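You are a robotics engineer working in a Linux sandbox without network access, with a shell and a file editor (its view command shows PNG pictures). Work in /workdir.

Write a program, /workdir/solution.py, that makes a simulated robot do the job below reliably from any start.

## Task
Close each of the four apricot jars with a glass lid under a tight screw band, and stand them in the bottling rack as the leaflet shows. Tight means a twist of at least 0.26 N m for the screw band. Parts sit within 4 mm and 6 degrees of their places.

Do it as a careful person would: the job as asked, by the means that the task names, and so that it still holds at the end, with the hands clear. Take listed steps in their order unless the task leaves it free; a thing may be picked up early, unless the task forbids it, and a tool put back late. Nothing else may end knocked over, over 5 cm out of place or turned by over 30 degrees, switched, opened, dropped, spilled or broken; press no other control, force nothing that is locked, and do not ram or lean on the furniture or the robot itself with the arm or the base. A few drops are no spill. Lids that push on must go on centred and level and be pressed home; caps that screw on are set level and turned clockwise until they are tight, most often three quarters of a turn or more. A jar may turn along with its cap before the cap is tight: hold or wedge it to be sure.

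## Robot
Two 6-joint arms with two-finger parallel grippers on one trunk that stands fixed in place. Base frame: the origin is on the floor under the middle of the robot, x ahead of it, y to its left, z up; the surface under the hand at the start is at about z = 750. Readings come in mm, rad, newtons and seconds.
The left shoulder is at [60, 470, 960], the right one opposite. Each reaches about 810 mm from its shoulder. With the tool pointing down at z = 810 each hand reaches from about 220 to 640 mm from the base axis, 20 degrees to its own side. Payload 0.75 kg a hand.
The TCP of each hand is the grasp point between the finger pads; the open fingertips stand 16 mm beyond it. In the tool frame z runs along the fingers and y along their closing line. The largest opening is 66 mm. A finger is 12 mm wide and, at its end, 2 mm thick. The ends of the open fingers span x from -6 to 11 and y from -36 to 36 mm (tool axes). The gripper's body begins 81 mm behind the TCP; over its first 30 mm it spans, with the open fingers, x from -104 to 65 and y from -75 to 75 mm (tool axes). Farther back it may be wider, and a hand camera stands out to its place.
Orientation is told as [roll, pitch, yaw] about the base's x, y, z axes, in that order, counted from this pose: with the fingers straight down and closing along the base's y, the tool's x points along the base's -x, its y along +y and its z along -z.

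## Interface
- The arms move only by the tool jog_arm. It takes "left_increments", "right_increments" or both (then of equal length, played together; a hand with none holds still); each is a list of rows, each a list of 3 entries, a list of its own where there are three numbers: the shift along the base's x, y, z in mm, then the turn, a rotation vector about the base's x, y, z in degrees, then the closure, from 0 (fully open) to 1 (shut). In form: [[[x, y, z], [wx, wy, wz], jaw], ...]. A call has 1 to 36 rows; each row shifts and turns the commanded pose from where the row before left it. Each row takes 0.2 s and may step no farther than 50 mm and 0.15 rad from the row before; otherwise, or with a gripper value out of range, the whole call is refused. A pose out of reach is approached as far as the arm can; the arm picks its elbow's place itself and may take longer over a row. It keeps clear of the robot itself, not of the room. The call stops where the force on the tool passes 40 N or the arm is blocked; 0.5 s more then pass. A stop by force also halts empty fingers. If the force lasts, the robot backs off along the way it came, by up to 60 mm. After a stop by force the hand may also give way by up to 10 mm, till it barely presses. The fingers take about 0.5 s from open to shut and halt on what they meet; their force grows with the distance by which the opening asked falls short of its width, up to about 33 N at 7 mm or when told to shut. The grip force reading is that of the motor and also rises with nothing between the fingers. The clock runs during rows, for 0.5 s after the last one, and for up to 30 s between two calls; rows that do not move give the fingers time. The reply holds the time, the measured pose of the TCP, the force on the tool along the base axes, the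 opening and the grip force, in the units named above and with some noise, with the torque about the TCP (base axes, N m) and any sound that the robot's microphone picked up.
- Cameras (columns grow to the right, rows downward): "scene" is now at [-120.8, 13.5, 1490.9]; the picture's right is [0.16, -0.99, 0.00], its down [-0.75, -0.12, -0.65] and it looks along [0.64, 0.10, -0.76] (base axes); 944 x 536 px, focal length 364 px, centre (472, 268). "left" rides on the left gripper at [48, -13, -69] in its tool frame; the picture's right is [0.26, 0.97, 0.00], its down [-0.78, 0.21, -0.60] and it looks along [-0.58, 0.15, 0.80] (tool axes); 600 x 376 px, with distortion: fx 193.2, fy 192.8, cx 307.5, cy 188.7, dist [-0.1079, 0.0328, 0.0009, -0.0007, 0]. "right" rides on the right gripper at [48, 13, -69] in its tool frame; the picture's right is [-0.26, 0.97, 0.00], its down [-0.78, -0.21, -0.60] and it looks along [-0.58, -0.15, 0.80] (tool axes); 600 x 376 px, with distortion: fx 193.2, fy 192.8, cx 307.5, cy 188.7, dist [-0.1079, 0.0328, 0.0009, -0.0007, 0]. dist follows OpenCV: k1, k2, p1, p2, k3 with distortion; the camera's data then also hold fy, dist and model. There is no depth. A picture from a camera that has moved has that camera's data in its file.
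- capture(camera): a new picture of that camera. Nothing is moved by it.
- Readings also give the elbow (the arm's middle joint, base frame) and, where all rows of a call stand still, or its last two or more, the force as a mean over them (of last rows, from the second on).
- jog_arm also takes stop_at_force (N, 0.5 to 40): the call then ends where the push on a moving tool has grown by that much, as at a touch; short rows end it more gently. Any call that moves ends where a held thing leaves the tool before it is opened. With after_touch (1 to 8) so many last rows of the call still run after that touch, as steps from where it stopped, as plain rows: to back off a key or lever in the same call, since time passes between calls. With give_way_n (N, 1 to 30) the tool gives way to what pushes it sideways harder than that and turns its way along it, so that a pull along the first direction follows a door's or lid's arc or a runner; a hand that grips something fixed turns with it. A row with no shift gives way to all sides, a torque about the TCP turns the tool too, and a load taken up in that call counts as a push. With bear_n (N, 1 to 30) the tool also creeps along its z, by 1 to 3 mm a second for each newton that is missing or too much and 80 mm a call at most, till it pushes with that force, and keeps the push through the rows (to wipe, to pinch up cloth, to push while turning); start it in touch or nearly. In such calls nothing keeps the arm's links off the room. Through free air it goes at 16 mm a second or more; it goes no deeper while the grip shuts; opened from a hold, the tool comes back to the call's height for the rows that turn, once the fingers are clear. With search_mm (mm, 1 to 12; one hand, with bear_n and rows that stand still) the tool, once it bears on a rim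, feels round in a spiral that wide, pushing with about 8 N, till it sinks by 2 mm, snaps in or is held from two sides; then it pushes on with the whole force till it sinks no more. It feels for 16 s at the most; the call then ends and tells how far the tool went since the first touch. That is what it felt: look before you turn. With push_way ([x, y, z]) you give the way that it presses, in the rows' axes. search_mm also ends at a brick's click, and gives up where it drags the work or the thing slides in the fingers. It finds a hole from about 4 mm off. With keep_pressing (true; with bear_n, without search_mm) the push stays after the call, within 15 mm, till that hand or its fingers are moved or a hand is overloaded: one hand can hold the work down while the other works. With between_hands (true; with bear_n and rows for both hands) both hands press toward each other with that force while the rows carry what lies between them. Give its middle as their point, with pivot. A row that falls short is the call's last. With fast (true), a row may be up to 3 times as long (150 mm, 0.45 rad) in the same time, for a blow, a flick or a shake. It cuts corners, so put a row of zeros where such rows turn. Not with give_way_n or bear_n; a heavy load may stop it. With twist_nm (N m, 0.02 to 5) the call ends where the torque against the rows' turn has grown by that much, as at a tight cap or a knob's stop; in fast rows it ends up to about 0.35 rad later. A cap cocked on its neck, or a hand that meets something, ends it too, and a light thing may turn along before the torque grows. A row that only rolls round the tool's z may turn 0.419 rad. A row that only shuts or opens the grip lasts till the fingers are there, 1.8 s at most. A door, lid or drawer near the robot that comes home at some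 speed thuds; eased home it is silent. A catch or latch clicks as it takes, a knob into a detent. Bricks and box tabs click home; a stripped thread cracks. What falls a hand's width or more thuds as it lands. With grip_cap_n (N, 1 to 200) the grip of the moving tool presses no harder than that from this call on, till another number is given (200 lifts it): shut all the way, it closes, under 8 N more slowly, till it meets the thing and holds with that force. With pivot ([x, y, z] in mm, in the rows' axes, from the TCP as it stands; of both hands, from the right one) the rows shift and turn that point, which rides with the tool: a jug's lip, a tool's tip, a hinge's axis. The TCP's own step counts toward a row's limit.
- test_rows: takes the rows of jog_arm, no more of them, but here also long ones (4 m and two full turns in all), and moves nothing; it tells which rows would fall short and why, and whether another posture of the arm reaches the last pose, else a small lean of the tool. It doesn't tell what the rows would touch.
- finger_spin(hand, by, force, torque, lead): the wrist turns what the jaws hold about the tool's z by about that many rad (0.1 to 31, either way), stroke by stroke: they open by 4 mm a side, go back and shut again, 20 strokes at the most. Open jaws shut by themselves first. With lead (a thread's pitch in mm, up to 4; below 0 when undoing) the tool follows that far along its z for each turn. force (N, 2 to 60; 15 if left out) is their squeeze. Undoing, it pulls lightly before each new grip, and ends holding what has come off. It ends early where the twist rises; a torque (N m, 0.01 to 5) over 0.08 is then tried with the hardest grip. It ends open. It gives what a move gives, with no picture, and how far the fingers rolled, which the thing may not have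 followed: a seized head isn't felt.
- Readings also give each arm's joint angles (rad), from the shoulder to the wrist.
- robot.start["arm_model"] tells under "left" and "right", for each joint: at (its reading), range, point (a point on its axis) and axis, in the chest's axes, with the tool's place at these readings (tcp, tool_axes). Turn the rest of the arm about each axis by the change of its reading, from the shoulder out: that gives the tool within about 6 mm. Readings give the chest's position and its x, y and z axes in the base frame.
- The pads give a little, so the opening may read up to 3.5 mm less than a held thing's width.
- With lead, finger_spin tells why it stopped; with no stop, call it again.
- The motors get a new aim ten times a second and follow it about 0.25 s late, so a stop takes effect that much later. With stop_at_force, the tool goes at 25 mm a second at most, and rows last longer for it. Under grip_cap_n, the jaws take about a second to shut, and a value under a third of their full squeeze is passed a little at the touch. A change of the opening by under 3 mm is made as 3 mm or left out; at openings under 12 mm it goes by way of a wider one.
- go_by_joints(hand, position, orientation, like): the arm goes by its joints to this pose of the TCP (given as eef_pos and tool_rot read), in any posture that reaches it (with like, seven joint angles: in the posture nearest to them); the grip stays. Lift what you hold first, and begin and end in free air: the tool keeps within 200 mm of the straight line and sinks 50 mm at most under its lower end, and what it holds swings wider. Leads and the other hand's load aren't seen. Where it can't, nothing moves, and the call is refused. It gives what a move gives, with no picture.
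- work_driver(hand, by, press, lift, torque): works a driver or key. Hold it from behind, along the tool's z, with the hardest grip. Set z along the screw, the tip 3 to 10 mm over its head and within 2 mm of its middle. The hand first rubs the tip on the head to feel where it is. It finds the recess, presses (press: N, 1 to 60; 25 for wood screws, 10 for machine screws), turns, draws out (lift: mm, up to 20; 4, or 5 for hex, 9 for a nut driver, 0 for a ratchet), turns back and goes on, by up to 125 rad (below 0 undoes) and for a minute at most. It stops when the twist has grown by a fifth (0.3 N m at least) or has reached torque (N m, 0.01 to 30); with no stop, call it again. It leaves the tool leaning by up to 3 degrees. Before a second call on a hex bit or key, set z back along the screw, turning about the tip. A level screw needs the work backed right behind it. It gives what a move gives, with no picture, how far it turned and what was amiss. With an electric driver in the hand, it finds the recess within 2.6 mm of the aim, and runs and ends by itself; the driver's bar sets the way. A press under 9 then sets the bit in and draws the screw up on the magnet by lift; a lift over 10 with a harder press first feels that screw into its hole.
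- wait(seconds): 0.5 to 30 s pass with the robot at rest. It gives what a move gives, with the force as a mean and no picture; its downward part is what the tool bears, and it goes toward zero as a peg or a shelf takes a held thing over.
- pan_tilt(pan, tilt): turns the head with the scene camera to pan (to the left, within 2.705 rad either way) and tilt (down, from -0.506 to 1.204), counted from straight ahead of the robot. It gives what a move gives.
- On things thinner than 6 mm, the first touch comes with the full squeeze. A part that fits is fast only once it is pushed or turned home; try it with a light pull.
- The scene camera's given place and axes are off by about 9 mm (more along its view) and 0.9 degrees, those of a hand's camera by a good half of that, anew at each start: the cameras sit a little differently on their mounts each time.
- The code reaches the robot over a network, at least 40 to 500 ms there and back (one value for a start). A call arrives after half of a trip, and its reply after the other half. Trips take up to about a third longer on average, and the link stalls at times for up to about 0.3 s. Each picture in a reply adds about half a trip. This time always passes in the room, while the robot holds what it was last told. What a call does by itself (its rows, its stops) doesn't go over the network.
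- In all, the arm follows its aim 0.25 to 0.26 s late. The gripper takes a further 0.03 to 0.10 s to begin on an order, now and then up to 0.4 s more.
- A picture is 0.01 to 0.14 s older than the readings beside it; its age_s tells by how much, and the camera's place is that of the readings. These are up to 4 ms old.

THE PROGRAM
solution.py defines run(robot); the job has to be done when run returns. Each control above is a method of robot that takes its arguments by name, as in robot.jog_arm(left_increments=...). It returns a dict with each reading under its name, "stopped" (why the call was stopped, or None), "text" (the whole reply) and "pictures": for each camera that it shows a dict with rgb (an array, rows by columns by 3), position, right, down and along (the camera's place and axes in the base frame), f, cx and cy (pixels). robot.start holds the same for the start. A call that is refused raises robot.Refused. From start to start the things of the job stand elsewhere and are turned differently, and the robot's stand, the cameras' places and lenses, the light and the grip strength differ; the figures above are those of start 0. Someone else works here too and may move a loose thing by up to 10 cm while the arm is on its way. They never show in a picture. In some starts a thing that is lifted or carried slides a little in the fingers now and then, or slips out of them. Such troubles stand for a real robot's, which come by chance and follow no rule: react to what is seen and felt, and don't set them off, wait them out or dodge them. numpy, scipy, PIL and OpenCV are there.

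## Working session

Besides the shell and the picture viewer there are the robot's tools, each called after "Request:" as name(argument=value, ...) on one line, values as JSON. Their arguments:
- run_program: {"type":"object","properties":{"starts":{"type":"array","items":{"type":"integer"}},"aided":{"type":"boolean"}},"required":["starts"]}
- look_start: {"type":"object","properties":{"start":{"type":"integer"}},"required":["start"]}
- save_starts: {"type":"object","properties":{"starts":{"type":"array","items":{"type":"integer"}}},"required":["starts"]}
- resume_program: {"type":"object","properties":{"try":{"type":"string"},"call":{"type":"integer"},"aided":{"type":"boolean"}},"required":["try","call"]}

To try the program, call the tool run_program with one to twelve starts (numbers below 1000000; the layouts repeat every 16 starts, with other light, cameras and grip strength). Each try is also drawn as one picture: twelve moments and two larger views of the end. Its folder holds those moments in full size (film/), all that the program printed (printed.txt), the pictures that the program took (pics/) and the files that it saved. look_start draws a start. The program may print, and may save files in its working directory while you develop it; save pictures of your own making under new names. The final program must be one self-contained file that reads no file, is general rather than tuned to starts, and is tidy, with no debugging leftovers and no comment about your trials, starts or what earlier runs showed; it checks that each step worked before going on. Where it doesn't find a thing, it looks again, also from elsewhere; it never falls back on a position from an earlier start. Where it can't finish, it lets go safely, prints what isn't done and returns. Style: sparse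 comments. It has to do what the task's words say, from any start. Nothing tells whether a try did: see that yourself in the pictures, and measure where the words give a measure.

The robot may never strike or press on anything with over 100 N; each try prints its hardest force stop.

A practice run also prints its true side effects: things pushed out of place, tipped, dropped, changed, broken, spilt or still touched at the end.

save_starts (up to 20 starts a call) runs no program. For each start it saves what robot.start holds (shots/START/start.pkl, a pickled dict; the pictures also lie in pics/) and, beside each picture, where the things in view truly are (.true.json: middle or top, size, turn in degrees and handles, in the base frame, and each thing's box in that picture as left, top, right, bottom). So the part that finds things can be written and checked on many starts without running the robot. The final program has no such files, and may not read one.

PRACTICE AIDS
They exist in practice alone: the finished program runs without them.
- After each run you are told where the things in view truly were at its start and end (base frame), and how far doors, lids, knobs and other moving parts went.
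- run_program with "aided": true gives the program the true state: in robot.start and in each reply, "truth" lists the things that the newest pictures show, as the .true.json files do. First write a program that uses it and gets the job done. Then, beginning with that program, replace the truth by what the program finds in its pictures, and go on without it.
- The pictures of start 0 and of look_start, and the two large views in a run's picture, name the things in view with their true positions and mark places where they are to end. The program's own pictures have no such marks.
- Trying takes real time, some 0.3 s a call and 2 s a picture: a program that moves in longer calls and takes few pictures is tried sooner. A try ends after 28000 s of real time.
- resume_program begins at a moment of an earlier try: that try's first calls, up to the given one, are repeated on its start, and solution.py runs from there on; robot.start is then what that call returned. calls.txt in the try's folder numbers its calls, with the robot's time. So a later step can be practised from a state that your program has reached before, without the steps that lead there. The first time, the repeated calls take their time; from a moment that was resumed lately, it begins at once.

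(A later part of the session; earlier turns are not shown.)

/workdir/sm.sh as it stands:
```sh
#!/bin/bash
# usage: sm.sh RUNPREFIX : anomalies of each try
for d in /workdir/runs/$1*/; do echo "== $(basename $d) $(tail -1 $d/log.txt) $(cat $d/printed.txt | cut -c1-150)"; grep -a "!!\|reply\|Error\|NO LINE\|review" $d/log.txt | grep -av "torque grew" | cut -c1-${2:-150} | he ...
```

Request:
run_program(starts=[113,114,116,117,118,119,120,121,122,123,125,127], aided=true)

```text
start 113: the program ran to its end; ended at 1309 s after 771 calls; force stops 0; side effects: none; picture: runs/053_start113/film.png
truly, at the start (base frame, mm): apricot preserve jar middle [614.0, 146.0, 804.0], turned 20.0 degrees; glass jar lid middle [537.0, 397.0, 760.0], turned 37.0 degrees; apricot preserve jar middle [713.0, -76.0, 804.0], turned -171.0 degrees; glass jar lid middle [454.0, -340.0, 772.0], turned 10.0 degrees; apricot preserve jar middle [432.0, 151.0, 804.0], turned 62.0 degrees; glass jar lid middle [575.0, 233.0, 772.0], turned 167.0 degrees; apricot preserve jar middle [434.0, -197.0, 804.0], turned 84.0 degrees; glass jar lid middle [603.0, -190.0, 772.0], turned 120.0 degrees; screw band middle [630.0, 320.0, 771.0], turned -90.0 degrees; screw band middle [615.0, -379.0, 771.0], turned -144.0 degrees; screw band middle [525.0, 320.0, 771.0], turned -90.0 degrees; screw band middle [710.0, -334.0, 771.0], turned 21.0 degrees; bottling rack middle [555.0, -10.0, 784.0], turned -90.0 degrees; bottling board middle [570.0, -10.0, 756.0], turned -90.0 degrees
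truly, at the end (base frame, mm): apricot preserve jar middle [511.0, 36.0, 808.0], turned 6.0 degrees; glass jar lid middle [512.0, 35.0, 854.0], turned 2.0 degrees; apricot preserve jar middle [601.0, -54.0, 808.0], turned -159.0 degrees; glass jar lid middle [602.0, -55.0, 854.0], turned 44.0 degrees; apricot preserve jar middle [601.0, 36.0, 808.0], turned 45.0 degrees; glass jar lid middle [601.0, 36.0, 854.0], turned 143.0 degrees; apricot preserve jar middle [510.0, -54.0, 808.0], turned 90.0 degrees; glass jar lid middle [510.0, -55.0, 854.0], turned 133.0 degrees; screw band middle [601.0, -54.0, 848.0], turned 24.0 degrees; screw band middle [601.0, 36.0, 848.0], turned 68.0 degrees; screw band middle [510.0, -54.0, 848.0], turned 46.0 degrees; screw band middle [511.0, 36.0, 848.0], turned -101.0 degrees; khaki shorts middle [591.0, -523.0, 784.0], its own corners (two of the hem, then the upper outer ends) [[601.0, -478.0, 751.0], [472.0, -487.0, 751.0], [473.0, -591.0, 756.0], [621.0, -617.0, 752.0]], the middle of its top edge [515.0, -544.0, 751.0], 18% lying open

start 114: the program ran to its end; ended at 1138 s after 808 calls; force stops 0; side effects: none; picture: runs/053_start114/film.png
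truly, at the start (base frame, mm): apricot preserve jar middle [618.0, 385.0, 804.0], turned -75.0 degrees; glass jar lid middle [384.0, 437.0, 772.0], turned -29.0 degrees; apricot preserve jar middle [556.0, -89.0, 804.0], turned -27.0 degrees; glass jar lid middle [601.0, -178.0, 772.0], turned 38.0 degrees; apricot preserve jar middle [378.0, 325.0, 804.0], turned -151.0 degrees; glass jar lid middle [533.0, 396.0, 772.0], turned -113.0 degrees; apricot preserve jar middle [661.0, 122.0, 804.0], turned 64.0 degrees; glass jar lid middle [387.0, -11.0, 772.0], turned -76.0 degrees; screw band middle [580.0, 470.0, 771.0], turned -90.0 degrees; screw band middle [402.0, -209.0, 771.0], turned -152.0 degrees; screw band middle [424.0, 524.0, 767.0], turned -108.0 degrees; screw band middle [509.0, -194.0, 771.0], turned 0.0 degrees; bottling rack middle [505.0, 140.0, 784.0], turned -90.0 degrees; bottling board middle [520.0, 140.0, 756.0], turned -90.0 degrees; khaki shorts middle [541.0, -374.0, 783.0], its own corners (two of the hem, then the upper outer ends) [[551.0, -328.0, 751.0], [422.0, -337.0, 751.0], [423.0, -441.0, 756.0], [571.0, -467.0, 752.0]], the middle of its top edge [465.0, -394.0, 751.0], 18% lying open
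truly, at the end (base frame, mm): apricot preserve jar middle [460.0, 96.0, 808.0], turned -112.0 degrees; glass jar lid middle [460.0, 96.0, 854.0], turned -65.0 degrees; apricot preserve jar middle [460.0, 186.0, 808.0], turned 11.0 degrees; glass jar lid middle [461.0, 186.0, 854.0], turned 85.0 degrees; apricot preserve jar middle [549.0, 186.0, 808.0], turned -167.0 degrees; glass jar lid middle [549.0, 185.0, 854.0], turned -141.0 degrees; apricot preserve jar middle [551.0, 96.0, 808.0], turned 21.0 degrees; glass jar lid middle [550.0, 96.0, 854.0], turned -39.0 degrees; screw band middle [460.0, 96.0, 848.0], turned 48.0 degrees; screw band middle [549.0, 186.0, 848.0], turned 61.0 degrees; screw band middle [460.0, 186.0, 848.0], turned -52.0 degrees; screw band middle [551.0, 96.0, 848.0], turned -133.0 degrees; khaki shorts middle [541.0, -374.0, 783.0], its own corners (two of the hem, then the upper outer ends) [[551.0, -328.0, 751.0], [422.0, -337.0, 751.0], [423.0, -441.0, 756.0], [571.0, -467.0, 752.0]], the middle of its top edge [465.0, -394.0, 751.0], 18% lying open

start 116: the program ran to its end; ended at 1427 s after 893 calls; force stops 0; side effects: none; picture: runs/053_start116/film.png
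truly, at the start (base frame, mm): apricot preserve jar middle [490.0, 508.0, 792.0], turned 167.0 degrees; glass jar lid middle [615.0, 505.0, 760.0], turned -30.0 degrees; apricot preserve jar middle [702.0, -156.0, 804.0], turned -93.0 degrees; glass jar lid middle [618.0, -113.0, 772.0], turned 17.0 degrees; apricot preserve jar middle [465.0, 261.0, 804.0], turned 89.0 degrees; glass jar lid middle [452.0, 369.0, 772.0], turned -164.0 degrees; apricot preserve jar middle [560.0, -334.0, 789.0], turned 1.0 degrees; glass jar lid middle [684.0, -251.0, 772.0], turned 105.0 degrees; screw band middle [630.0, 420.0, 771.0], turned -90.0 degrees; screw band middle [434.0, -148.0, 771.0], turned -144.0 degrees; screw band middle [607.0, 266.0, 771.0], turned -139.0 degrees; screw band middle [486.0, -266.0, 771.0], turned -146.0 degrees; bottling rack middle [555.0, 90.0, 784.0], turned -90.0 degrees; bottling board middle [570.0, 90.0, 756.0], turned -90.0 degrees
truly, at the end (base frame, mm): apricot preserve jar middle [601.0, 135.0, 808.0], turned 138.0 degrees; glass jar lid middle [601.0, 134.0, 854.0], turned -73.0 degrees; apricot preserve jar middle [511.0, 134.0, 808.0], turned -68.0 degrees; glass jar lid middle [511.0, 134.0, 854.0], turned 66.0 degrees; apricot preserve jar middle [601.0, 45.0, 808.0], turned 64.0 degrees; glass jar lid middle [600.0, 45.0, 854.0], turned 160.0 degrees; apricot preserve jar middle [511.0, 45.0, 808.0], turned -91.0 degrees; glass jar lid middle [512.0, 46.0, 854.0], turned 146.0 degrees; screw band middle [511.0, 134.0, 848.0], turned 50.0 degrees; screw band middle [601.0, 45.0, 848.0], turned -25.0 degrees; screw band middle [601.0, 135.0, 848.0], turned 50.0 degrees; screw band middle [511.0, 45.0, 848.0], turned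 33.0 degrees; khaki shorts middle [590.0, -427.0, 782.0], its own corners (two of the hem, then the upper outer ends) [[602.0, -379.0, 751.0], [462.0, -399.0, 751.0], [472.0, -501.0, 755.0], [621.0, -518.0, 752.0]], the middle of its top edge [513.0, -447.0, 751.0], 18% lying open

start 117: the program ran to its end; ended at 1122 s after 783 calls; force stops 0; side effects: none; picture: runs/053_start117/film.png
truly, at the start (base frame, mm): apricot preserve jar middle [667.0, 238.0, 804.0], turned -131.0 degrees; glass jar lid middle [641.0, 415.0, 760.0], turned 58.0 degrees; apricot preserve jar middle [444.0, -198.0, 804.0], turned 115.0 degrees; glass jar lid middle [684.0, -262.0, 772.0], turned -16.0 degrees; apricot preserve jar middle [533.0, 239.0, 804.0], turned 32.0 degrees; glass jar lid middle [442.0, 212.0, 772.0], turned 72.0 degrees; apricot preserve jar middle [546.0, -244.0, 804.0], turned 66.0 degrees; glass jar lid middle [705.0, -127.0, 772.0], turned 150.0 degrees; screw band middle [630.0, 320.0, 771.0], turned -90.0 degrees; screw band middle [605.0, -347.0, 771.0], turned 17.0 degrees; screw band middle [470.0, 337.0, 771.0], turned 89.0 degrees; screw band middle [519.0, -374.0, 771.0], turned 178.0 degrees; khaki shorts middle [591.0, -524.0, 783.0], its own corners (two of the hem, then the upper outer ends) [[601.0, -478.0, 751.0], [472.0, -487.0, 751.0], [473.0, -591.0, 756.0], [621.0, -617.0, 752.0]], the middle of its top edge [515.0, -544.0, 751.0], 18% lying open; bottling rack middle [555.0, -10.0, 784.0], turned -90.0 degrees; bottling board middle [570.0, -10.0, 756.0], turned -90.0 degrees
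truly, at the end (base frame, mm): apricot preserve jar middle [511.0, 35.0, 808.0], turned -153.0 degrees; glass jar lid middle [601.0, 35.0, 854.0], turned 10.0 degrees; apricot preserve jar middle [511.0, -54.0, 808.0], turned 128.0 degrees; glass jar lid middle [512.0, -53.0, 854.0], turned 6.0 degrees; apricot preserve jar middle [601.0, -55.0, 808.0], turned -44.0 degrees; glass jar lid middle [600.0, -54.0, 854.0], turned 1.0 degrees; apricot preserve jar middle [601.0, 35.0, 808.0], turned 99.0 degrees; glass jar lid middle [511.0, 35.0, 854.0], turned 171.0 degrees; screw band middle [511.0, 35.0, 848.0], turned -9.0 degrees; screw band middle [601.0, 35.0, 848.0], turned -116.0 degrees; screw band middle [601.0, -55.0, 848.0], turned 173.0 degrees; screw band middle [511.0, -54.0, 848.0], turned -43.0 degrees; khaki shorts middle [591.0, -524.0, 783.0], its own corners (two of the hem, then the upper outer ends) [[601.0, -478.0, 751.0], [472.0, -487.0, 751.0], [473.0, -591.0, 756.0], [621.0, -617.0, 752.0]], the middle of its top edge [515.0, -544.0, 751.0], 18% lying open

start 118: the program ran to its end; ended at 1267 s after 788 calls; force stops 0; side effects: none; picture: runs/053_start118/film.png
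truly, at the start (base frame, mm): apricot preserve jar middle [613.0, 252.0, 792.0], turned 156.0 degrees; glass jar lid middle [580.0, 85.0, 772.0], turned -90.0 degrees; apricot preserve jar middle [657.0, -470.0, 804.0], turned -7.0 degrees; glass jar lid middle [492.0, -398.0, 772.0], turned 167.0 degrees; apricot preserve jar middle [392.0, 80.0, 804.0], turned 64.0 degrees; glass jar lid middle [506.0, -19.0, 772.0], turned 164.0 degrees; apricot preserve jar middle [640.0, -332.0, 804.0], turned 170.0 degrees; glass jar lid middle [385.0, -383.0, 772.0], turned -179.0 degrees; screw band middle [580.0, 170.0, 771.0], turned -90.0 degrees; screw band middle [679.0, -201.0, 768.0], turned -98.0 degrees; screw band middle [488.0, 81.0, 771.0], turned -34.0 degrees; screw band middle [554.0, -510.0, 771.0], turned -9.0 degrees; bottling rack middle [505.0, -160.0, 784.0], turned -90.0 degrees; bottling board middle [520.0, -160.0, 756.0], turned -90.0 degrees
truly, at the end (base frame, mm): apricot preserve jar middle [550.0, -114.0, 808.0], turned 104.0 degrees; glass jar lid middle [460.0, -205.0, 854.0], turned -140.0 degrees; apricot preserve jar middle [460.0, -205.0, 808.0], turned 4.0 degrees; glass jar lid middle [550.0, -205.0, 854.0], turned -178.0 degrees; apricot preserve jar middle [550.0, -205.0, 808.0], turned 25.0 degrees; glass jar lid middle [459.0, -116.0, 854.0], turned 132.0 degrees; apricot preserve jar middle [460.0, -115.0, 808.0], turned -163.0 degrees; glass jar lid middle [550.0, -114.0, 854.0], turned -145.0 degrees; screw band middle [460.0, -115.0, 848.0], turned -28.0 degrees; screw band middle [550.0, -205.0, 848.0], turned 86.0 degrees; screw band middle [550.0, -114.0, 848.0], turned 101.0 degrees; screw band middle [460.0, -205.0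, 848.0], turned -174.0 degrees; khaki shorts middle [541.0, -674.0, 783.0], its own corners (two of the hem, then the upper outer ends) [[551.0, -628.0, 751.0], [422.0, -637.0, 751.0], [423.0, -741.0, 756.0], [571.0, -767.0, 752.0]], the middle of its top edge [465.0, -694.0, 751.0], 18% lying open

start 119: the program ran to its end; ended at 1105 s after 766 calls; force stops 0; side effects: none; picture: runs/053_start119/film.png
truly, at the start (base frame, mm): apricot preserve jar middle [502.0, 268.0, 804.0], turned -2.0 degrees; glass jar lid middle [552.0, 129.0, 772.0], turned -130.0 degrees; apricot preserve jar middle [666.0, -350.0, 804.0], turned 180.0 degrees; glass jar lid middle [483.0, -440.0, 768.0], turned 170.0 degrees; apricot preserve jar middle [520.0, 360.0, 792.0], turned 47.0 degrees; glass jar lid middle [422.0, 353.0, 760.0], turned 169.0 degrees; apricot preserve jar middle [669.0, -142.0, 804.0], turned 29.0 degrees; glass jar lid middle [522.0, -333.0, 772.0], turned 36.0 degrees; screw band middle [580.0, 270.0, 771.0], turned -90.0 degrees; screw band middle [614.0, -267.0, 771.0], turned -134.0 degrees; screw band middle [408.0, 156.0, 771.0], turned 58.0 degrees; screw band middle [376.0, -239.0, 771.0], turned 44.0 degrees; bottling rack middle [505.0, -60.0, 784.0], turned -90.0 degrees; bottling board middle [520.0, -60.0, 756.0], turned -90.0 degrees; khaki shorts middle [541.0, -574.0, 784.0], its own corners (two of the hem, then the upper outer ends) [[551.0, -528.0, 751.0], [422.0, -537.0, 751.0], [423.0, -641.0, 756.0], [571.0, -667.0, 752.0]], the middle of its top edge [465.0, -594.0, 751.0], 18% lying open
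truly, at the end (base frame, mm): apricot preserve jar middle [459.0, -104.0, 808.0], turned -32.0 degrees; glass jar lid middle [459.0, -105.0, 854.0], turned -170.0 degrees; apricot preserve jar middle [549.0, -14.0, 808.0], turned -140.0 degrees; glass jar lid middle [460.0, -14.0, 854.0], turned -50.0 degrees; apricot preserve jar middle [460.0, -14.0, 808.0], turned -13.0 degrees; glass jar lid middle [550.0, -104.0, 854.0], turned 106.0 degrees; apricot preserve jar middle [550.0, -104.0, 808.0], turned 18.0 degrees; glass jar lid middle [550.0, -14.0, 854.0], turned 66.0 degrees; screw band middle [459.0, -104.0, 848.0], turned 19.0 degrees; screw band middle [460.0, -14.0, 848.0], turned 47.0 degrees; screw band middle [550.0, -104.0, 848.0], turned -175.0 degrees; screw band middle [549.0, -14.0, 848.0], turned -134.0 degrees; khaki shorts middle [541.0, -574.0, 784.0], its own corners (two of the hem, then the upper outer ends) [[551.0, -528.0, 751.0], [422.0, -537.0, 751.0], [423.0, -641.0, 756.0], [571.0, -667.0, 752.0]], the middle of its top edge [465.0, -594.0, 751.0], 18% lying open

start 120: the program ran to its end; ended at 1158 s after 746 calls; force stops 0; side effects: none; picture: runs/053_start120/film.png
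truly, at the start (base frame, mm): apricot preserve jar middle [515.0, 410.0, 792.0], turned -80.0 degrees; glass jar lid middle [605.0, 132.0, 772.0], turned -162.0 degrees; apricot preserve jar middle [497.0, -227.0, 804.0], turned 98.0 degrees; glass jar lid middle [379.0, -296.0, 772.0], turned -169.0 degrees; apricot preserve jar middle [517.0, 150.0, 804.0], turned -63.0 degrees; glass jar lid middle [392.0, 203.0, 772.0], turned 152.0 degrees; apricot preserve jar middle [537.0, -342.0, 804.0], turned 146.0 degrees; glass jar lid middle [654.0, -172.0, 772.0], turned -162.0 degrees; screw band middle [580.0, 320.0, 771.0], turned -90.0 degrees; screw band middle [675.0, -292.0, 769.0], turned -132.0 degrees; screw band middle [464.0, 295.0, 771.0], turned 1.0 degrees; screw band middle [391.0, -187.0, 771.0], turned 18.0 degrees; bottling rack middle [505.0, -10.0, 784.0], turned -90.0 degrees; khaki shorts middle [541.0, -524.0, 783.0], its own corners (two of the hem, then the upper outer ends) [[551.0, -478.0, 751.0], [422.0, -487.0, 751.0], [423.0, -591.0, 756.0], [571.0, -617.0, 752.0]], the middle of its top edge [465.0, -544.0, 751.0], 18% lying open; bottling board middle [520.0, -10.0, 756.0], turned -90.0 degrees
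truly, at the end (base frame, mm): apricot preserve jar middle [551.0, 34.0, 808.0], turned -116.0 degrees; glass jar lid middle [462.0, 35.0, 854.0], turned -172.0 degrees; apricot preserve jar middle [550.0, -54.0, 808.0], turned 111.0 degrees; glass jar lid middle [551.0, 34.0, 854.0], turned -120.0 degrees; apricot preserve jar middle [461.0, 35.0, 808.0], turned -71.0 degrees; glass jar lid middle [550.0, -54.0, 854.0], turned 114.0 degrees; apricot preserve jar middle [460.0, -54.0, 808.0], turned -179.0 degrees; glass jar lid middle [461.0, -53.0, 854.0], turned -147.0 degrees; screw band middle [460.0, -54.0, 848.0], turned -55.0 degrees; screw band middle [461.0, 35.0, 848.0], turned 79.0 degrees; screw band middle [551.0, 34.0, 848.0], turned 152.0 degrees; screw band middle [550.0, -54.0, 848.0], turned -163.0 degrees; khaki shorts middle [541.0, -524.0, 783.0], its own corners (two of the hem, then the upper outer ends) [[551.0, -478.0, 751.0], [422.0, -487.0, 751.0], [423.0, -591.0, 756.0], [571.0, -617.0, 752.0]], the middle of its top edge [465.0, -544.0, 751.0], 18% lying open

start 121: the program ran to its end; ended at 1230 s after 836 calls; force stops 0; side effects: none; picture: runs/053_start121/film.png
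truly, at the start (base frame, mm): apricot preserve jar middle [623.0, 242.0, 804.0], turned 32.0 degrees; glass jar lid middle [522.0, 293.0, 772.0], turned 105.0 degrees; apricot preserve jar middle [666.0, 47.0, 804.0], turned -3.0 degrees; glass jar lid middle [616.0, -140.0, 772.0], turned -4.0 degrees; apricot preserve jar middle [404.0, 207.0, 804.0], turned -101.0 degrees; glass jar lid middle [501.0, 393.0, 772.0], turned 61.0 degrees; apricot preserve jar middle [475.0, -120.0, 804.0], turned -90.0 degrees; glass jar lid middle [450.0, -215.0, 772.0], turned 27.0 degrees; screw band middle [580.0, 370.0, 771.0], turned -90.0 degrees; screw band middle [613.0, -297.0, 771.0], turned -77.0 degrees; screw band middle [389.0, 292.0, 771.0], turned -1.0 degrees; screw band middle [377.0, -127.0, 771.0], turned 20.0 degrees; bottling rack middle [505.0, 40.0, 784.0], turned -90.0 degrees; bottling board middle [520.0, 40.0, 756.0], turned -90.0 degrees; khaki shorts middle [541.0, -474.0, 783.0], its own corners (two of the hem, then the upper outer ends) [[551.0, -428.0, 751.0], [422.0, -437.0, 751.0], [423.0, -541.0, 756.0], [571.0, -567.0, 752.0]], the middle of its top edge [465.0, -494.0, 751.0], 18% lying open
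truly, at the end (base frame, mm): apricot preserve jar middle [460.0, 85.0, 808.0], turned 11.0 degrees; glass jar lid middle [551.0, 85.0, 854.0], turned 88.0 degrees; apricot preserve jar middle [550.0, -5.0, 808.0], turned -94.0 degrees; glass jar lid middle [460.0, 85.0, 854.0], turned 45.0 degrees; apricot preserve jar middle [461.0, -4.0, 808.0], turned -107.0 degrees; glass jar lid middle [550.0, -5.0, 854.0], turned -26.0 degrees; apricot preserve jar middle [551.0, 84.0, 808.0], turned -40.0 degrees; glass jar lid middle [461.0, -3.0, 854.0], turned 64.0 degrees; screw band middle [550.0, -5.0, 848.0], turned -8.0 degrees; screw band middle [460.0, 85.0, 848.0], turned 140.0 degrees; screw band middle [461.0, -4.0, 848.0], turned 151.0 degrees; screw band middle [551.0, 84.0, 848.0], turned -133.0 degrees; khaki shorts middle [541.0, -474.0, 784.0], its own corners (two of the hem, then the upper outer ends) [[551.0, -428.0, 751.0], [422.0, -437.0, 751.0], [423.0, -541.0, 756.0], [571.0, -567.0, 752.0]], the middle of its top edge [465.0, -494.0, 751.0], 18% lying open

start 122: the program ran to its end; ended at 1254 s after 822 calls; force stops 0; side effects: none; picture: runs/053_start122/film.png
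truly, at the start (base frame, mm): apricot preserve jar middle [498.0, 372.0, 804.0], turned 86.0 degrees; glass jar lid middle [552.0, 500.0, 760.0], turned 130.0 degrees; apricot preserve jar middle [513.0, -76.0, 804.0], turned -109.0 degrees; glass jar lid middle [514.0, -210.0, 772.0], turned 148.0 degrees; apricot preserve jar middle [657.0, 76.0, 804.0], turned -11.0 degrees; glass jar lid middle [414.0, 468.0, 768.0], turned 36.0 degrees; apricot preserve jar middle [392.0, -139.0, 804.0], turned -33.0 degrees; glass jar lid middle [376.0, 157.0, 772.0], turned 97.0 degrees; screw band middle [580.0, 420.0, 771.0], turned -90.0 degrees; screw band middle [638.0, -276.0, 771.0], turned 60.0 degrees; screw band middle [383.0, 298.0, 771.0], turned 147.0 degrees; screw band middle [655.0, -53.0, 771.0], turned 95.0 degrees; bottling rack middle [505.0, 90.0, 784.0], turned -90.0 degrees; bottling board middle [520.0, 90.0, 756.0], turned -90.0 degrees
truly, at the end (base frame, mm): apricot preserve jar middle [551.0, 134.0, 808.0], turned 67.0 degrees; glass jar lid middle [461.0, 46.0, 854.0], turned 79.0 degrees; apricot preserve jar middle [461.0, 136.0, 808.0], turned -67.0 degrees; glass jar lid middle [551.0, 134.0, 854.0], turned -150.0 degrees; apricot preserve jar middle [551.0, 45.0, 808.0], turned -37.0 degrees; glass jar lid middle [461.0, 135.0, 854.0], turned -53.0 degrees; apricot preserve jar middle [461.0, 46.0, 808.0], turned -2.0 degrees; glass jar lid middle [551.0, 45.0, 854.0], turned 85.0 degrees; screw band middle [551.0, 134.0, 848.0], turned 52.0 degrees; screw band middle [461.0, 46.0, 848.0], turned -77.0 degrees; screw band middle [551.0, 45.0, 848.0], turned -51.0 degrees; screw band middle [461.0, 136.0, 848.0], turned -60.0 degrees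; khaki shorts middle [541.0, -424.0, 783.0], its own corners (two of the hem, then the upper outer ends) [[551.0, -378.0, 751.0], [422.0, -387.0, 751.0], [423.0, -491.0, 756.0], [571.0, -517.0, 752.0]], the middle of its top edge [465.0, -444.0, 751.0], 18% lying open

start 123: the program ran to its end; ended at 1110 s after 764 calls; force stops 0; side effects: none; picture: runs/053_start123/film.png
truly, at the start (base frame, mm): apricot preserve jar middle [607.0, 259.0, 804.0], turned -90.0 degrees; glass jar lid middle [507.0, 467.0, 770.0], turned -2.0 degrees; apricot preserve jar middle [619.0, -68.0, 804.0], turned 93.0 degrees; glass jar lid middle [385.0, -276.0, 772.0], turned -52.0 degrees; apricot preserve jar middle [508.0, 253.0, 804.0], turned -177.0 degrees; glass jar lid middle [380.0, 278.0, 772.0], turned 112.0 degrees; apricot preserve jar middle [379.0, -158.0, 804.0], turned 7.0 degrees; glass jar lid middle [575.0, -169.0, 772.0], turned -89.0 degrees; screw band middle [580.0, 420.0, 771.0], turned -90.0 degrees; screw band middle [556.0, -253.0, 771.0], turned -132.0 degrees; screw band middle [406.0, 403.0, 771.0], turned 41.0 degrees; screw band middle [392.0, -60.0, 771.0], turned -23.0 degrees; bottling rack middle [505.0, 90.0, 784.0], turned -90.0 degrees; bottling board middle [520.0, 90.0, 756.0], turned -90.0 degrees
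truly, at the end (base frame, mm): apricot preserve jar middle [461.0, 45.0, 808.0], turned -123.0 degrees; glass jar lid middle [461.0, 136.0, 854.0], turned -129.0 degrees; apricot preserve jar middle [460.0, 136.0, 808.0], turned 131.0 degrees; glass jar lid middle [550.0, 136.0, 854.0], turned 8.0 degrees; apricot preserve jar middle [551.0, 45.0, 808.0], turned 178.0 degrees; glass jar lid middle [551.0, 45.0, 854.0], turned 104.0 degrees; apricot preserve jar middle [551.0, 136.0, 808.0], turned 47.0 degrees; glass jar lid middle [461.0, 44.0, 854.0], turned -50.0 degrees; screw band middle [460.0, 136.0, 848.0], turned -13.0 degrees; screw band middle [461.0, 45.0, 848.0], turned 88.0 degrees; screw band middle [551.0, 136.0, 848.0], turned -174.0 degrees; screw band middle [551.0, 45.0, 848.0], turned 174.0 degrees; khaki shorts middle [541.0, -423.0, 783.0], its own corners (two of the hem, then the upper outer ends) [[551.0, -378.0, 751.0], [422.0, -387.0, 751.0], [423.0, -491.0, 756.0], [571.0, -517.0, 752.0]], the middle of its top edge [465.0, -444.0, 751.0], 18% lying open

start 125: the program ran to its end; ended at 1288 s after 829 calls; force stops 0; side effects: none; picture: runs/053_start125/film.png
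truly, at the start (base frame, mm): apricot preserve jar middle [397.0, 486.0, 778.0], turned 178.0 degrees; glass jar lid middle [555.0, 289.0, 772.0], turned -53.0 degrees; apricot preserve jar middle [377.0, -268.0, 804.0], turned 20.0 degrees; glass jar lid middle [494.0, -285.0, 772.0], turned 165.0 degrees; apricot preserve jar middle [429.0, 191.0, 804.0], turned -119.0 degrees; glass jar lid middle [618.0, 462.0, 760.0], turned 114.0 degrees; apricot preserve jar middle [457.0, -105.0, 804.0], turned 85.0 degrees; glass jar lid middle [657.0, -103.0, 772.0], turned 94.0 degrees; screw band middle [580.0, 370.0, 771.0], turned -90.0 degrees; screw band middle [561.0, -111.0, 771.0], turned 140.0 degrees; screw band middle [420.0, 306.0, 771.0], turned -167.0 degrees; screw band middle [660.0, -184.0, 771.0], turned 81.0 degrees; bottling rack middle [505.0, 40.0, 784.0], turned -90.0 degrees; bottling board middle [520.0, 40.0, 756.0], turned -90.0 degrees; khaki shorts middle [541.0, -474.0, 783.0], its own corners (two of the hem, then the upper outer ends) [[551.0, -428.0, 751.0], [422.0, -437.0, 751.0], [423.0, -541.0, 756.0], [571.0, -567.0, 752.0]], the middle of its top edge [465.0, -494.0, 751.0], 18% lying open
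truly, at the end (base frame, mm): apricot preserve jar middle [461.0, 86.0, 808.0], turned 60.0 degrees; glass jar lid middle [552.0, -5.0, 854.0], turned -130.0 degrees; apricot preserve jar middle [551.0, 85.0, 808.0], turned 82.0 degrees; glass jar lid middle [460.0, -4.0, 854.0], turned -161.0 degrees; apricot preserve jar middle [460.0, -4.0, 808.0], turned -141.0 degrees; glass jar lid middle [552.0, 85.0, 854.0], turned 81.0 degrees; apricot preserve jar middle [551.0, -5.0, 808.0], turned 69.0 degrees; glass jar lid middle [461.0, 86.0, 854.0], turned 159.0 degrees; screw band middle [551.0, -5.0, 848.0], turned -10.0 degrees; screw band middle [460.0, -4.0, 848.0], turned 167.0 degrees; screw band middle [551.0, 85.0, 848.0], turned 3.0 degrees; screw band middle [461.0, 86.0, 848.0], turned -121.0 degrees; khaki shorts middle [541.0, -474.0, 783.0], its own corners (two of the hem, then the upper outer ends) [[551.0, -428.0, 751.0], [422.0, -437.0, 751.0], [423.0, -541.0, 756.0], [571.0, -567.0, 752.0]], the middle of its top edge [465.0, -494.0, 751.0], 18% lying open

start 127: the program ran to its end; ended at 1158 s after 825 calls; force stops 1, the hardest at 40 N; side effects: none; picture: runs/053_start127/film.png
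truly, at the start (base frame, mm): apricot preserve jar middle [580.0, 200.0, 804.0], turned -90.0 degrees; glass jar lid middle [526.0, 282.0, 772.0], turned -151.0 degrees; apricot preserve jar middle [611.0, -299.0, 804.0], turned 169.0 degrees; glass jar lid middle [515.0, -202.0, 772.0], turned 54.0 degrees; apricot preserve jar middle [567.0, 458.0, 792.0], turned 74.0 degrees; glass jar lid middle [440.0, 384.0, 772.0], turned 109.0 degrees; apricot preserve jar middle [596.0, -195.0, 804.0], turned -100.0 degrees; glass jar lid middle [403.0, -337.0, 769.0], turned 105.0 degrees; screw band middle [580.0, 370.0, 771.0], turned -90.0 degrees; screw band middle [383.0, -189.0, 771.0], turned -162.0 degrees; screw band middle [396.0, 256.0, 771.0], turned 82.0 degrees; screw band middle [504.0, -316.0, 771.0], turned -112.0 degrees; bottling rack middle [505.0, 40.0, 784.0], turned -90.0 degrees; bottling board middle [520.0, 40.0, 756.0], turned -90.0 degrees; khaki shorts middle [541.0, -474.0, 783.0], its own corners (two of the hem, then the upper outer ends) [[551.0, -428.0, 751.0], [422.0, -437.0, 751.0], [423.0, -541.0, 756.0], [571.0, -567.0, 752.0]], the middle of its top edge [465.0, -494.0, 751.0], 18% lying open
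truly, at the end (base frame, mm): apricot preserve jar middle [551.0, 84.0, 808.0], turned -96.0 degrees; glass jar lid middle [549.0, -6.0, 854.0], turned 134.0 degrees; apricot preserve jar middle [461.0, -5.0, 808.0], turned -148.0 degrees; glass jar lid middle [461.0, -6.0, 854.0], turned 98.0 degrees; apricot preserve jar middle [549.0, -5.0, 808.0], turned -34.0 degrees; glass jar lid middle [551.0, 84.0, 854.0], turned 87.0 degrees; apricot preserve jar middle [461.0, 85.0, 808.0], turned -61.0 degrees; glass jar lid middle [461.0, 84.0, 854.0], turned -121.0 degrees; screw band middle [549.0, -5.0, 848.0], turned -81.0 degrees; screw band middle [551.0, 84.0, 848.0], turned 58.0 degrees; screw band middle [461.0, -5.0, 848.0], turned -124.0 degrees; screw band middle [461.0, 85.0, 848.0], turned 15.0 degrees; khaki shorts middle [541.0, -474.0, 783.0], its own corners (two of the hem, then the upper outer ends) [[551.0, -428.0, 751.0], [422.0, -437.0, 751.0], [423.0, -541.0, 756.0], [571.0, -567.0, 752.0]], the middle of its top edge [465.0, -494.0, 751.0], 18% lying open
```

```bash
cd /workdir; ./sm.sh 053 170 14
```

```text
== 053_start113 1308 #770 end 
 133 #86   NO LINE right [717.5 -72.1 853. ] [720.1 -68.9 843.9] [ 27.7  68.4  36.3  41.2  16.9 -44.2]
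 133 #86 !! TROUBLE in pick the arm was stopped
== 053_start114 1137 #808 end 
 697 #501 !! TROUBLE in inspect the screw band is not where it was
 704 #507 review
 708 #510 !! TROUBLE in inspect the jar with a loose band is not where it was
 708 #512 reviewed jar with a lid [321.7  -2.7 792. ] T0 s1.50 jar err [-1.3 -1.   0. ] T0 y-123
== 053_start116 1426 #892 end 
 670 #411 !! TROUBLE in screw the band does not get tight
 692 #425 review
 697 #429 reviewed jar with a loose band [317.4  -0.1 792. ] T0 s1.16 jar err [-0.  -0.4 -0. ] T0 y108
 823 #509    reply jog_arm stopped in row 5 (right hand): the held thing left the tool; the commanded pose is now the []
 823 #509 !! TROUBLE in travel the arm was stopped
 832 #515 review
 835 #518 !! TROUBLE in inspect the jar with a loose band is not where it was
 835 #519 !! TROUBLE in inspect the jar with a lid is not where it was
 835 #520 reviewed open jar [ 494.9 -368.3  780.7] T85 s1.25 jar err [-2.7 -3.3 -0.3] T88 y177
1103 #685    reply go_by_joints stopped (left hand): the held thing left the tool; the commanded pose is now the measured  []
1103 #685 !! TROUBLE in travel the arm was stopped
1111 #691 review
1116 #694 reviewed closed jar [358.2  -3.  792. ] T0 s1.32 jar err [ 0.7 -1.1 -0. ] T0 y-93
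== 053_start117 1121 #781 end 
== 053_start118 1267 #786 end 
 704 #442 !! TROUBLE in inspect the open jar is not where it was
== 053_start119 1105 #766 end 
== 053_start120 1158 #746 end 
== 053_start121 1230 #836 end 
 608 #411 !! TROUBLE in tighten the band is not on straight
 626 #422 review
 630 #426 reviewed jar with a loose band [323.8  -2.1 792. ] T0 s1.13 jar err [ 1.2 -1.6  0. ] T0 y-63
== 053_start122 1253 #822 end 
 359 #235    reply jog_arm stopped in row 5 (left hand): the held thing left the tool; the commanded pose is now the  []
 359 #235 !! TROUBLE in lift the arm was stopped
 367 #241 review
 372 #244 reviewed closed jar [316.2 -18.8 792. ] T0 s1.26 jar err [-0.7  0.6 -0. ] T0 y-60
1005 #658 !! TROUBLE in pick the fingers missed the glass lid
1012 #664 review
1016 #667 !! TROUBLE in inspect the jar with a loose band is not where it was
1016 #668 !! TROUBLE in inspect the jar with a lid is not where it was
1016 #669 reviewed open jar [320.    3.2 792. ] T0 s1.47 jar err [-0.7  0.7  0. ] T0 y-90
== 053_start123 1109 #764 end 
== 053_start125 1287 #828 end 
 655 #420    reply jog_arm stopped in row 5 (left hand): the held thing left the tool; the commanded pose is now the  []
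 655 #420 !! TROUBLE in lift the arm was stopped
 663 #426 review
 668 #429 reviewed closed jar [315.9   3.9 792. ] T0 s1.19 jar err [-1.9  1.3 -0. ] T0 y57
== 053_start127 1158 #825 end 
 606 #431    reply jog_arm stopped in row 4 (left hand): the force on the tool passed its limit at 40 N (the readings []
 606 #431 !! TROUBLE in travel the arm was stopped
 624 #446 review
 628 #449 reviewed closed jar [320.6 159.9 792. ] T0 s1.21 jar err [-0.8  0.3 -0. ] T0 y-112
```

```bash
cd /workdir; awk '$1>=560 && $1<=760' runs/053_start116/log.txt | cut -c1-200 | grep -v "^ *[0-9]* #[0-9]*   grip" | head -70
```

```text
 560 #357   closed in r miss [ 0.5 -0.3  0.3] lag [-0.  -0.2 -1.2] lean 0
 565 #359   roll 79.9 to 171 lag 0.6 [319.3  -1.4 849. ] Tz 0.02 band err [-0.5 -1.  -8. ] T0 y25 jar err [-0.5 -1.   0. ] T0 y109
 571 #362   closed in r miss [ 0.5 -0.2 -0.3] lag [-0.4 -0.  -0.9] lean 0
 575 #364   roll 79.5 to 171 lag 0.6 [319.8  -0.9 848.2] Tz -0.01 band err [-0.5 -1.  -8. ] T0 y-55 jar err [-0.5 -1.   0. ] T0 y109
 581 #367   closed in r miss [0.5 1.  0.6] lag [-0.8 -0.8 -1.4] lean 0
 586 #369   roll 79.2 to 171 lag 0.6 [319.9  -0.  849.6] Tz -0.01 band err [-0.5 -2.  -9. ] T1 y-134 jar err [-0.5 -1.   0. ] T0 y109
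 591 #372   closed in r miss [-0.9 -0.2 -1.3] lag [-0.1 -0.6 -0.3] lean 0
 595 #374   roll 79.2 to 171 lag 0.7 [318.3  -1.3 846.6] Tz 0.07 band err [ 1.5  0.  -7. ] T1 y146 jar err [ 0.5  0.  -1. ] T1 y108
 604 #378   roll 79.2 to 171 lag 0.8 [319.8  -1.  847.8] Tz 0.07 band err [-0.5 -1.  -6. ] T0 y67 jar err [-0.5 -1.  -1. ] T0 y109
 609 #381   closed in r miss [0.7 0.5 1.5] lag [-0.7 -1.  -1.5] lean 0
 614 #383   roll 79.5 to 171 lag 0.9 [319.8  -1.2 848.7] Tz 0.03 band err [-0.5  0.  -5. ] T0 y-11 jar err [-0.5 -1.  -1. ] T0 y109
 619 #386   closed in r miss [-0.7 -1.2 -2.1] lag [-0.1 -0.1  0.2] lean 0
 624 #388   roll 79.4 to 171 lag 0.7 [317.5  -2.7 845.1] Tz 0.09 band err [ 1.5  1.  -4. ] T1 y-91 jar err [ 0.5  0.  -2. ] T1 y108
 629 #391   closed in r miss [0.7 0.2 0.2] lag [-0.7 -0.2  0.1] lean 0
 634 #393   roll 79.4 to 171 lag 0.7 [319.1  -1.8 847.9] Tz 0.08 band err [-0.5  0.  -3. ] T1 y-170 jar err [-0.5 -1.  -1. ] T1 y109
 640 #396   closed in r miss [-0.7 -1.1 -1.5] lag [-0.2  0.6  1.3] lean 0
 644 #398   roll 79.5 to 171 lag 0.7 [318.5  -3.1 845.8] Tz 0.08 band err [ 0.5  1.  -2. ] T2 y112 jar err [ 0.5  0.  -1. ] T2 y108
 654 #402   roll 79.4 to 171 lag 0.5 [318.   -2.2 848.2] Tz 0.07 band err [ 1.5  1.  -1. ] T2 y31 jar err [ 0.5  0.  -1. ] T2 y108
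 659 #405   closed in r miss [0.1 0.4 2.2] lag [-0.3  0.3 -0.4] lean 0
 663 #407    reply jog_arm stopped in row 5 (right hand): the torque grew by the amount asked; the commanded pose is  []
 663 #407   roll 27.5 to 119 lag 0.0 [316.8   0.4 849.8] Tz -0.19 band err [ 0.5  0.  -1. ] T2 y22 jar err [ 0.5 -1.  -1. ] T2 y109
 665 #408   roll 0.7 to 120 lag 2.3 [316.5   1.2 849.6] Tz 0.42 band err [0.5 0.  0. ] T1 y22 jar err [ 0.5 -1.  -1. ] T1 y108
 666 #409   roll 2.2 to 122 lag 2.4 [316.    1.6 849.7] Tz 0.43 band err [0.5 0.  0. ] T1 y21 jar err [ 0.5 -1.  -1. ] T1 y108
 668 #410   roll 5.0 to 127 lag 1.1 [314.9   3.1 849.6] Tz 0.03 band err [ 1.5  0.  -1. ] T2 y21 jar err [ 0.5 -1.  -1. ] T2 y108
 670 #411 !! TROUBLE in screw the band does not get tight
 676 #415 hands off
 692 #425 survey J(605,40)0.0 J(318,-1)1.5 j(547,-338)1.0<BAD e12 T73> j(703,-163)1.1 b(637,415)1.5 b(486,-272)1.6 l(617,-118)1.6 l(681,-257)1.5 DOUBT racked ['0.92/0.67']
 692 #425 review
 697 #428   inspect l jar with a loose band [317.4  -0.1 792. ] T0 s1.16 jar err [-0.  -0.4 -0. ] T0 y108 change 2.2
 697 #429   cover l off [ 1.6 -1.3 40.4] screw band [319.1  -1.3 832.4] T5 s1.51 band err [ 1.6 -1.7  0.4] T0 y21 | jar err [-0.  -0.4 -0. ] T0 y108
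 697 #429 reviewed jar with a loose band [317.4  -0.1 792. ] T0 s1.16 jar err [-0.  -0.4 -0. ] T0 y108
 702 #432 survey J(605,40)0.0 J(317,0)1.2 j(547,-338)1.1<BAD e12 T73> j(703,-163)1.1 b(637,415)1.5 b(486,-272)1.6 l(617,-119)1.6 l(681,-256)1.5  racked ['0.92/0.67']
 711 #437   cover r off [ 0.5 -0.1 45. ] screw band [317.9  -0.1 837. ] T11 s1.17 band err [ 0.5 -0.5  5. ] T0 y21 | jar err [-0.  -0.4 -0. ] T0 y108
 718 #441   closed in r miss [-0.3 -0.2  0.3] lag [ 0.   0.3 -0.5] lean 77
 725 #446   cover l off [-0.3 -0.2 40.4] screw band [317.6  -0.4 832.4] T4 s1.58 band err [ 0.2 -0.8  0.4] T0 y21 | jar err [ 0.5 -0.5 -0. ] T0 y109
 730 #449   closed in l miss [ 0.1 -0.4  0.4] lag [ 0.2 -0.4 -0.8] lean 0
 735 #452    reply jog_arm stopped in row 3 (left hand): the torque grew by the amount asked; the commanded pose is n []
 735 #452   roll -17.4 to 154 lag 0.0 [318.2  -0.1 845.7] Tz -0.39 band err [ 0.2 -0.8 -0. ] T0 y21 jar err [ 0.2 -0.8 -0. ] T0 y108
 737 #453   roll -0.1 to 154 lag -3.0 [318.3  -0.1 845.6] Tz 0.29 band err [-0.8 -0.8 -0. ] T0 y21 jar err [ 0.2 -0.8 -0. ] T0 y108
 738 #454   roll -0.4 to 154 lag -4.1 [318.2   0.1 845.7] Tz 0.55 band err [ 0.2 -0.8 -0. ] T0 y21 jar err [ 0.2 -0.8 -0. ] T0 y108
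 745 #459   cover l off [-0.1  0.2 40. ] screw band [317.5  -0.2 832. ] T3 s1.60 band err [ 0.1 -0.6 -0. ] T0 y21 | jar err [ 0.2 -0.8 -0. ] T0 y108
 756 #465 survey J(605,40)0.0 J(317,0)1.2 j(547,-338)1.1<BAD e12 T73> j(703,-163)1.1 b(637,415)1.5 b(486,-272)1.6 l(617,-118)1.6 l(681,-256)1.5  racked ['0.93/0.68']
 756 #465 pick closed jar [317.5  -0.2 792. ] T0 s1.16 jar err [ 0.1 -0.6 -0. ] T0 y108
 760 #468   inspect l closed jar [318.3  -1.  792. ] T0 s1.45 jar err [ 0.8 -1.4 -0. ] T0 y108 change 1.1
```

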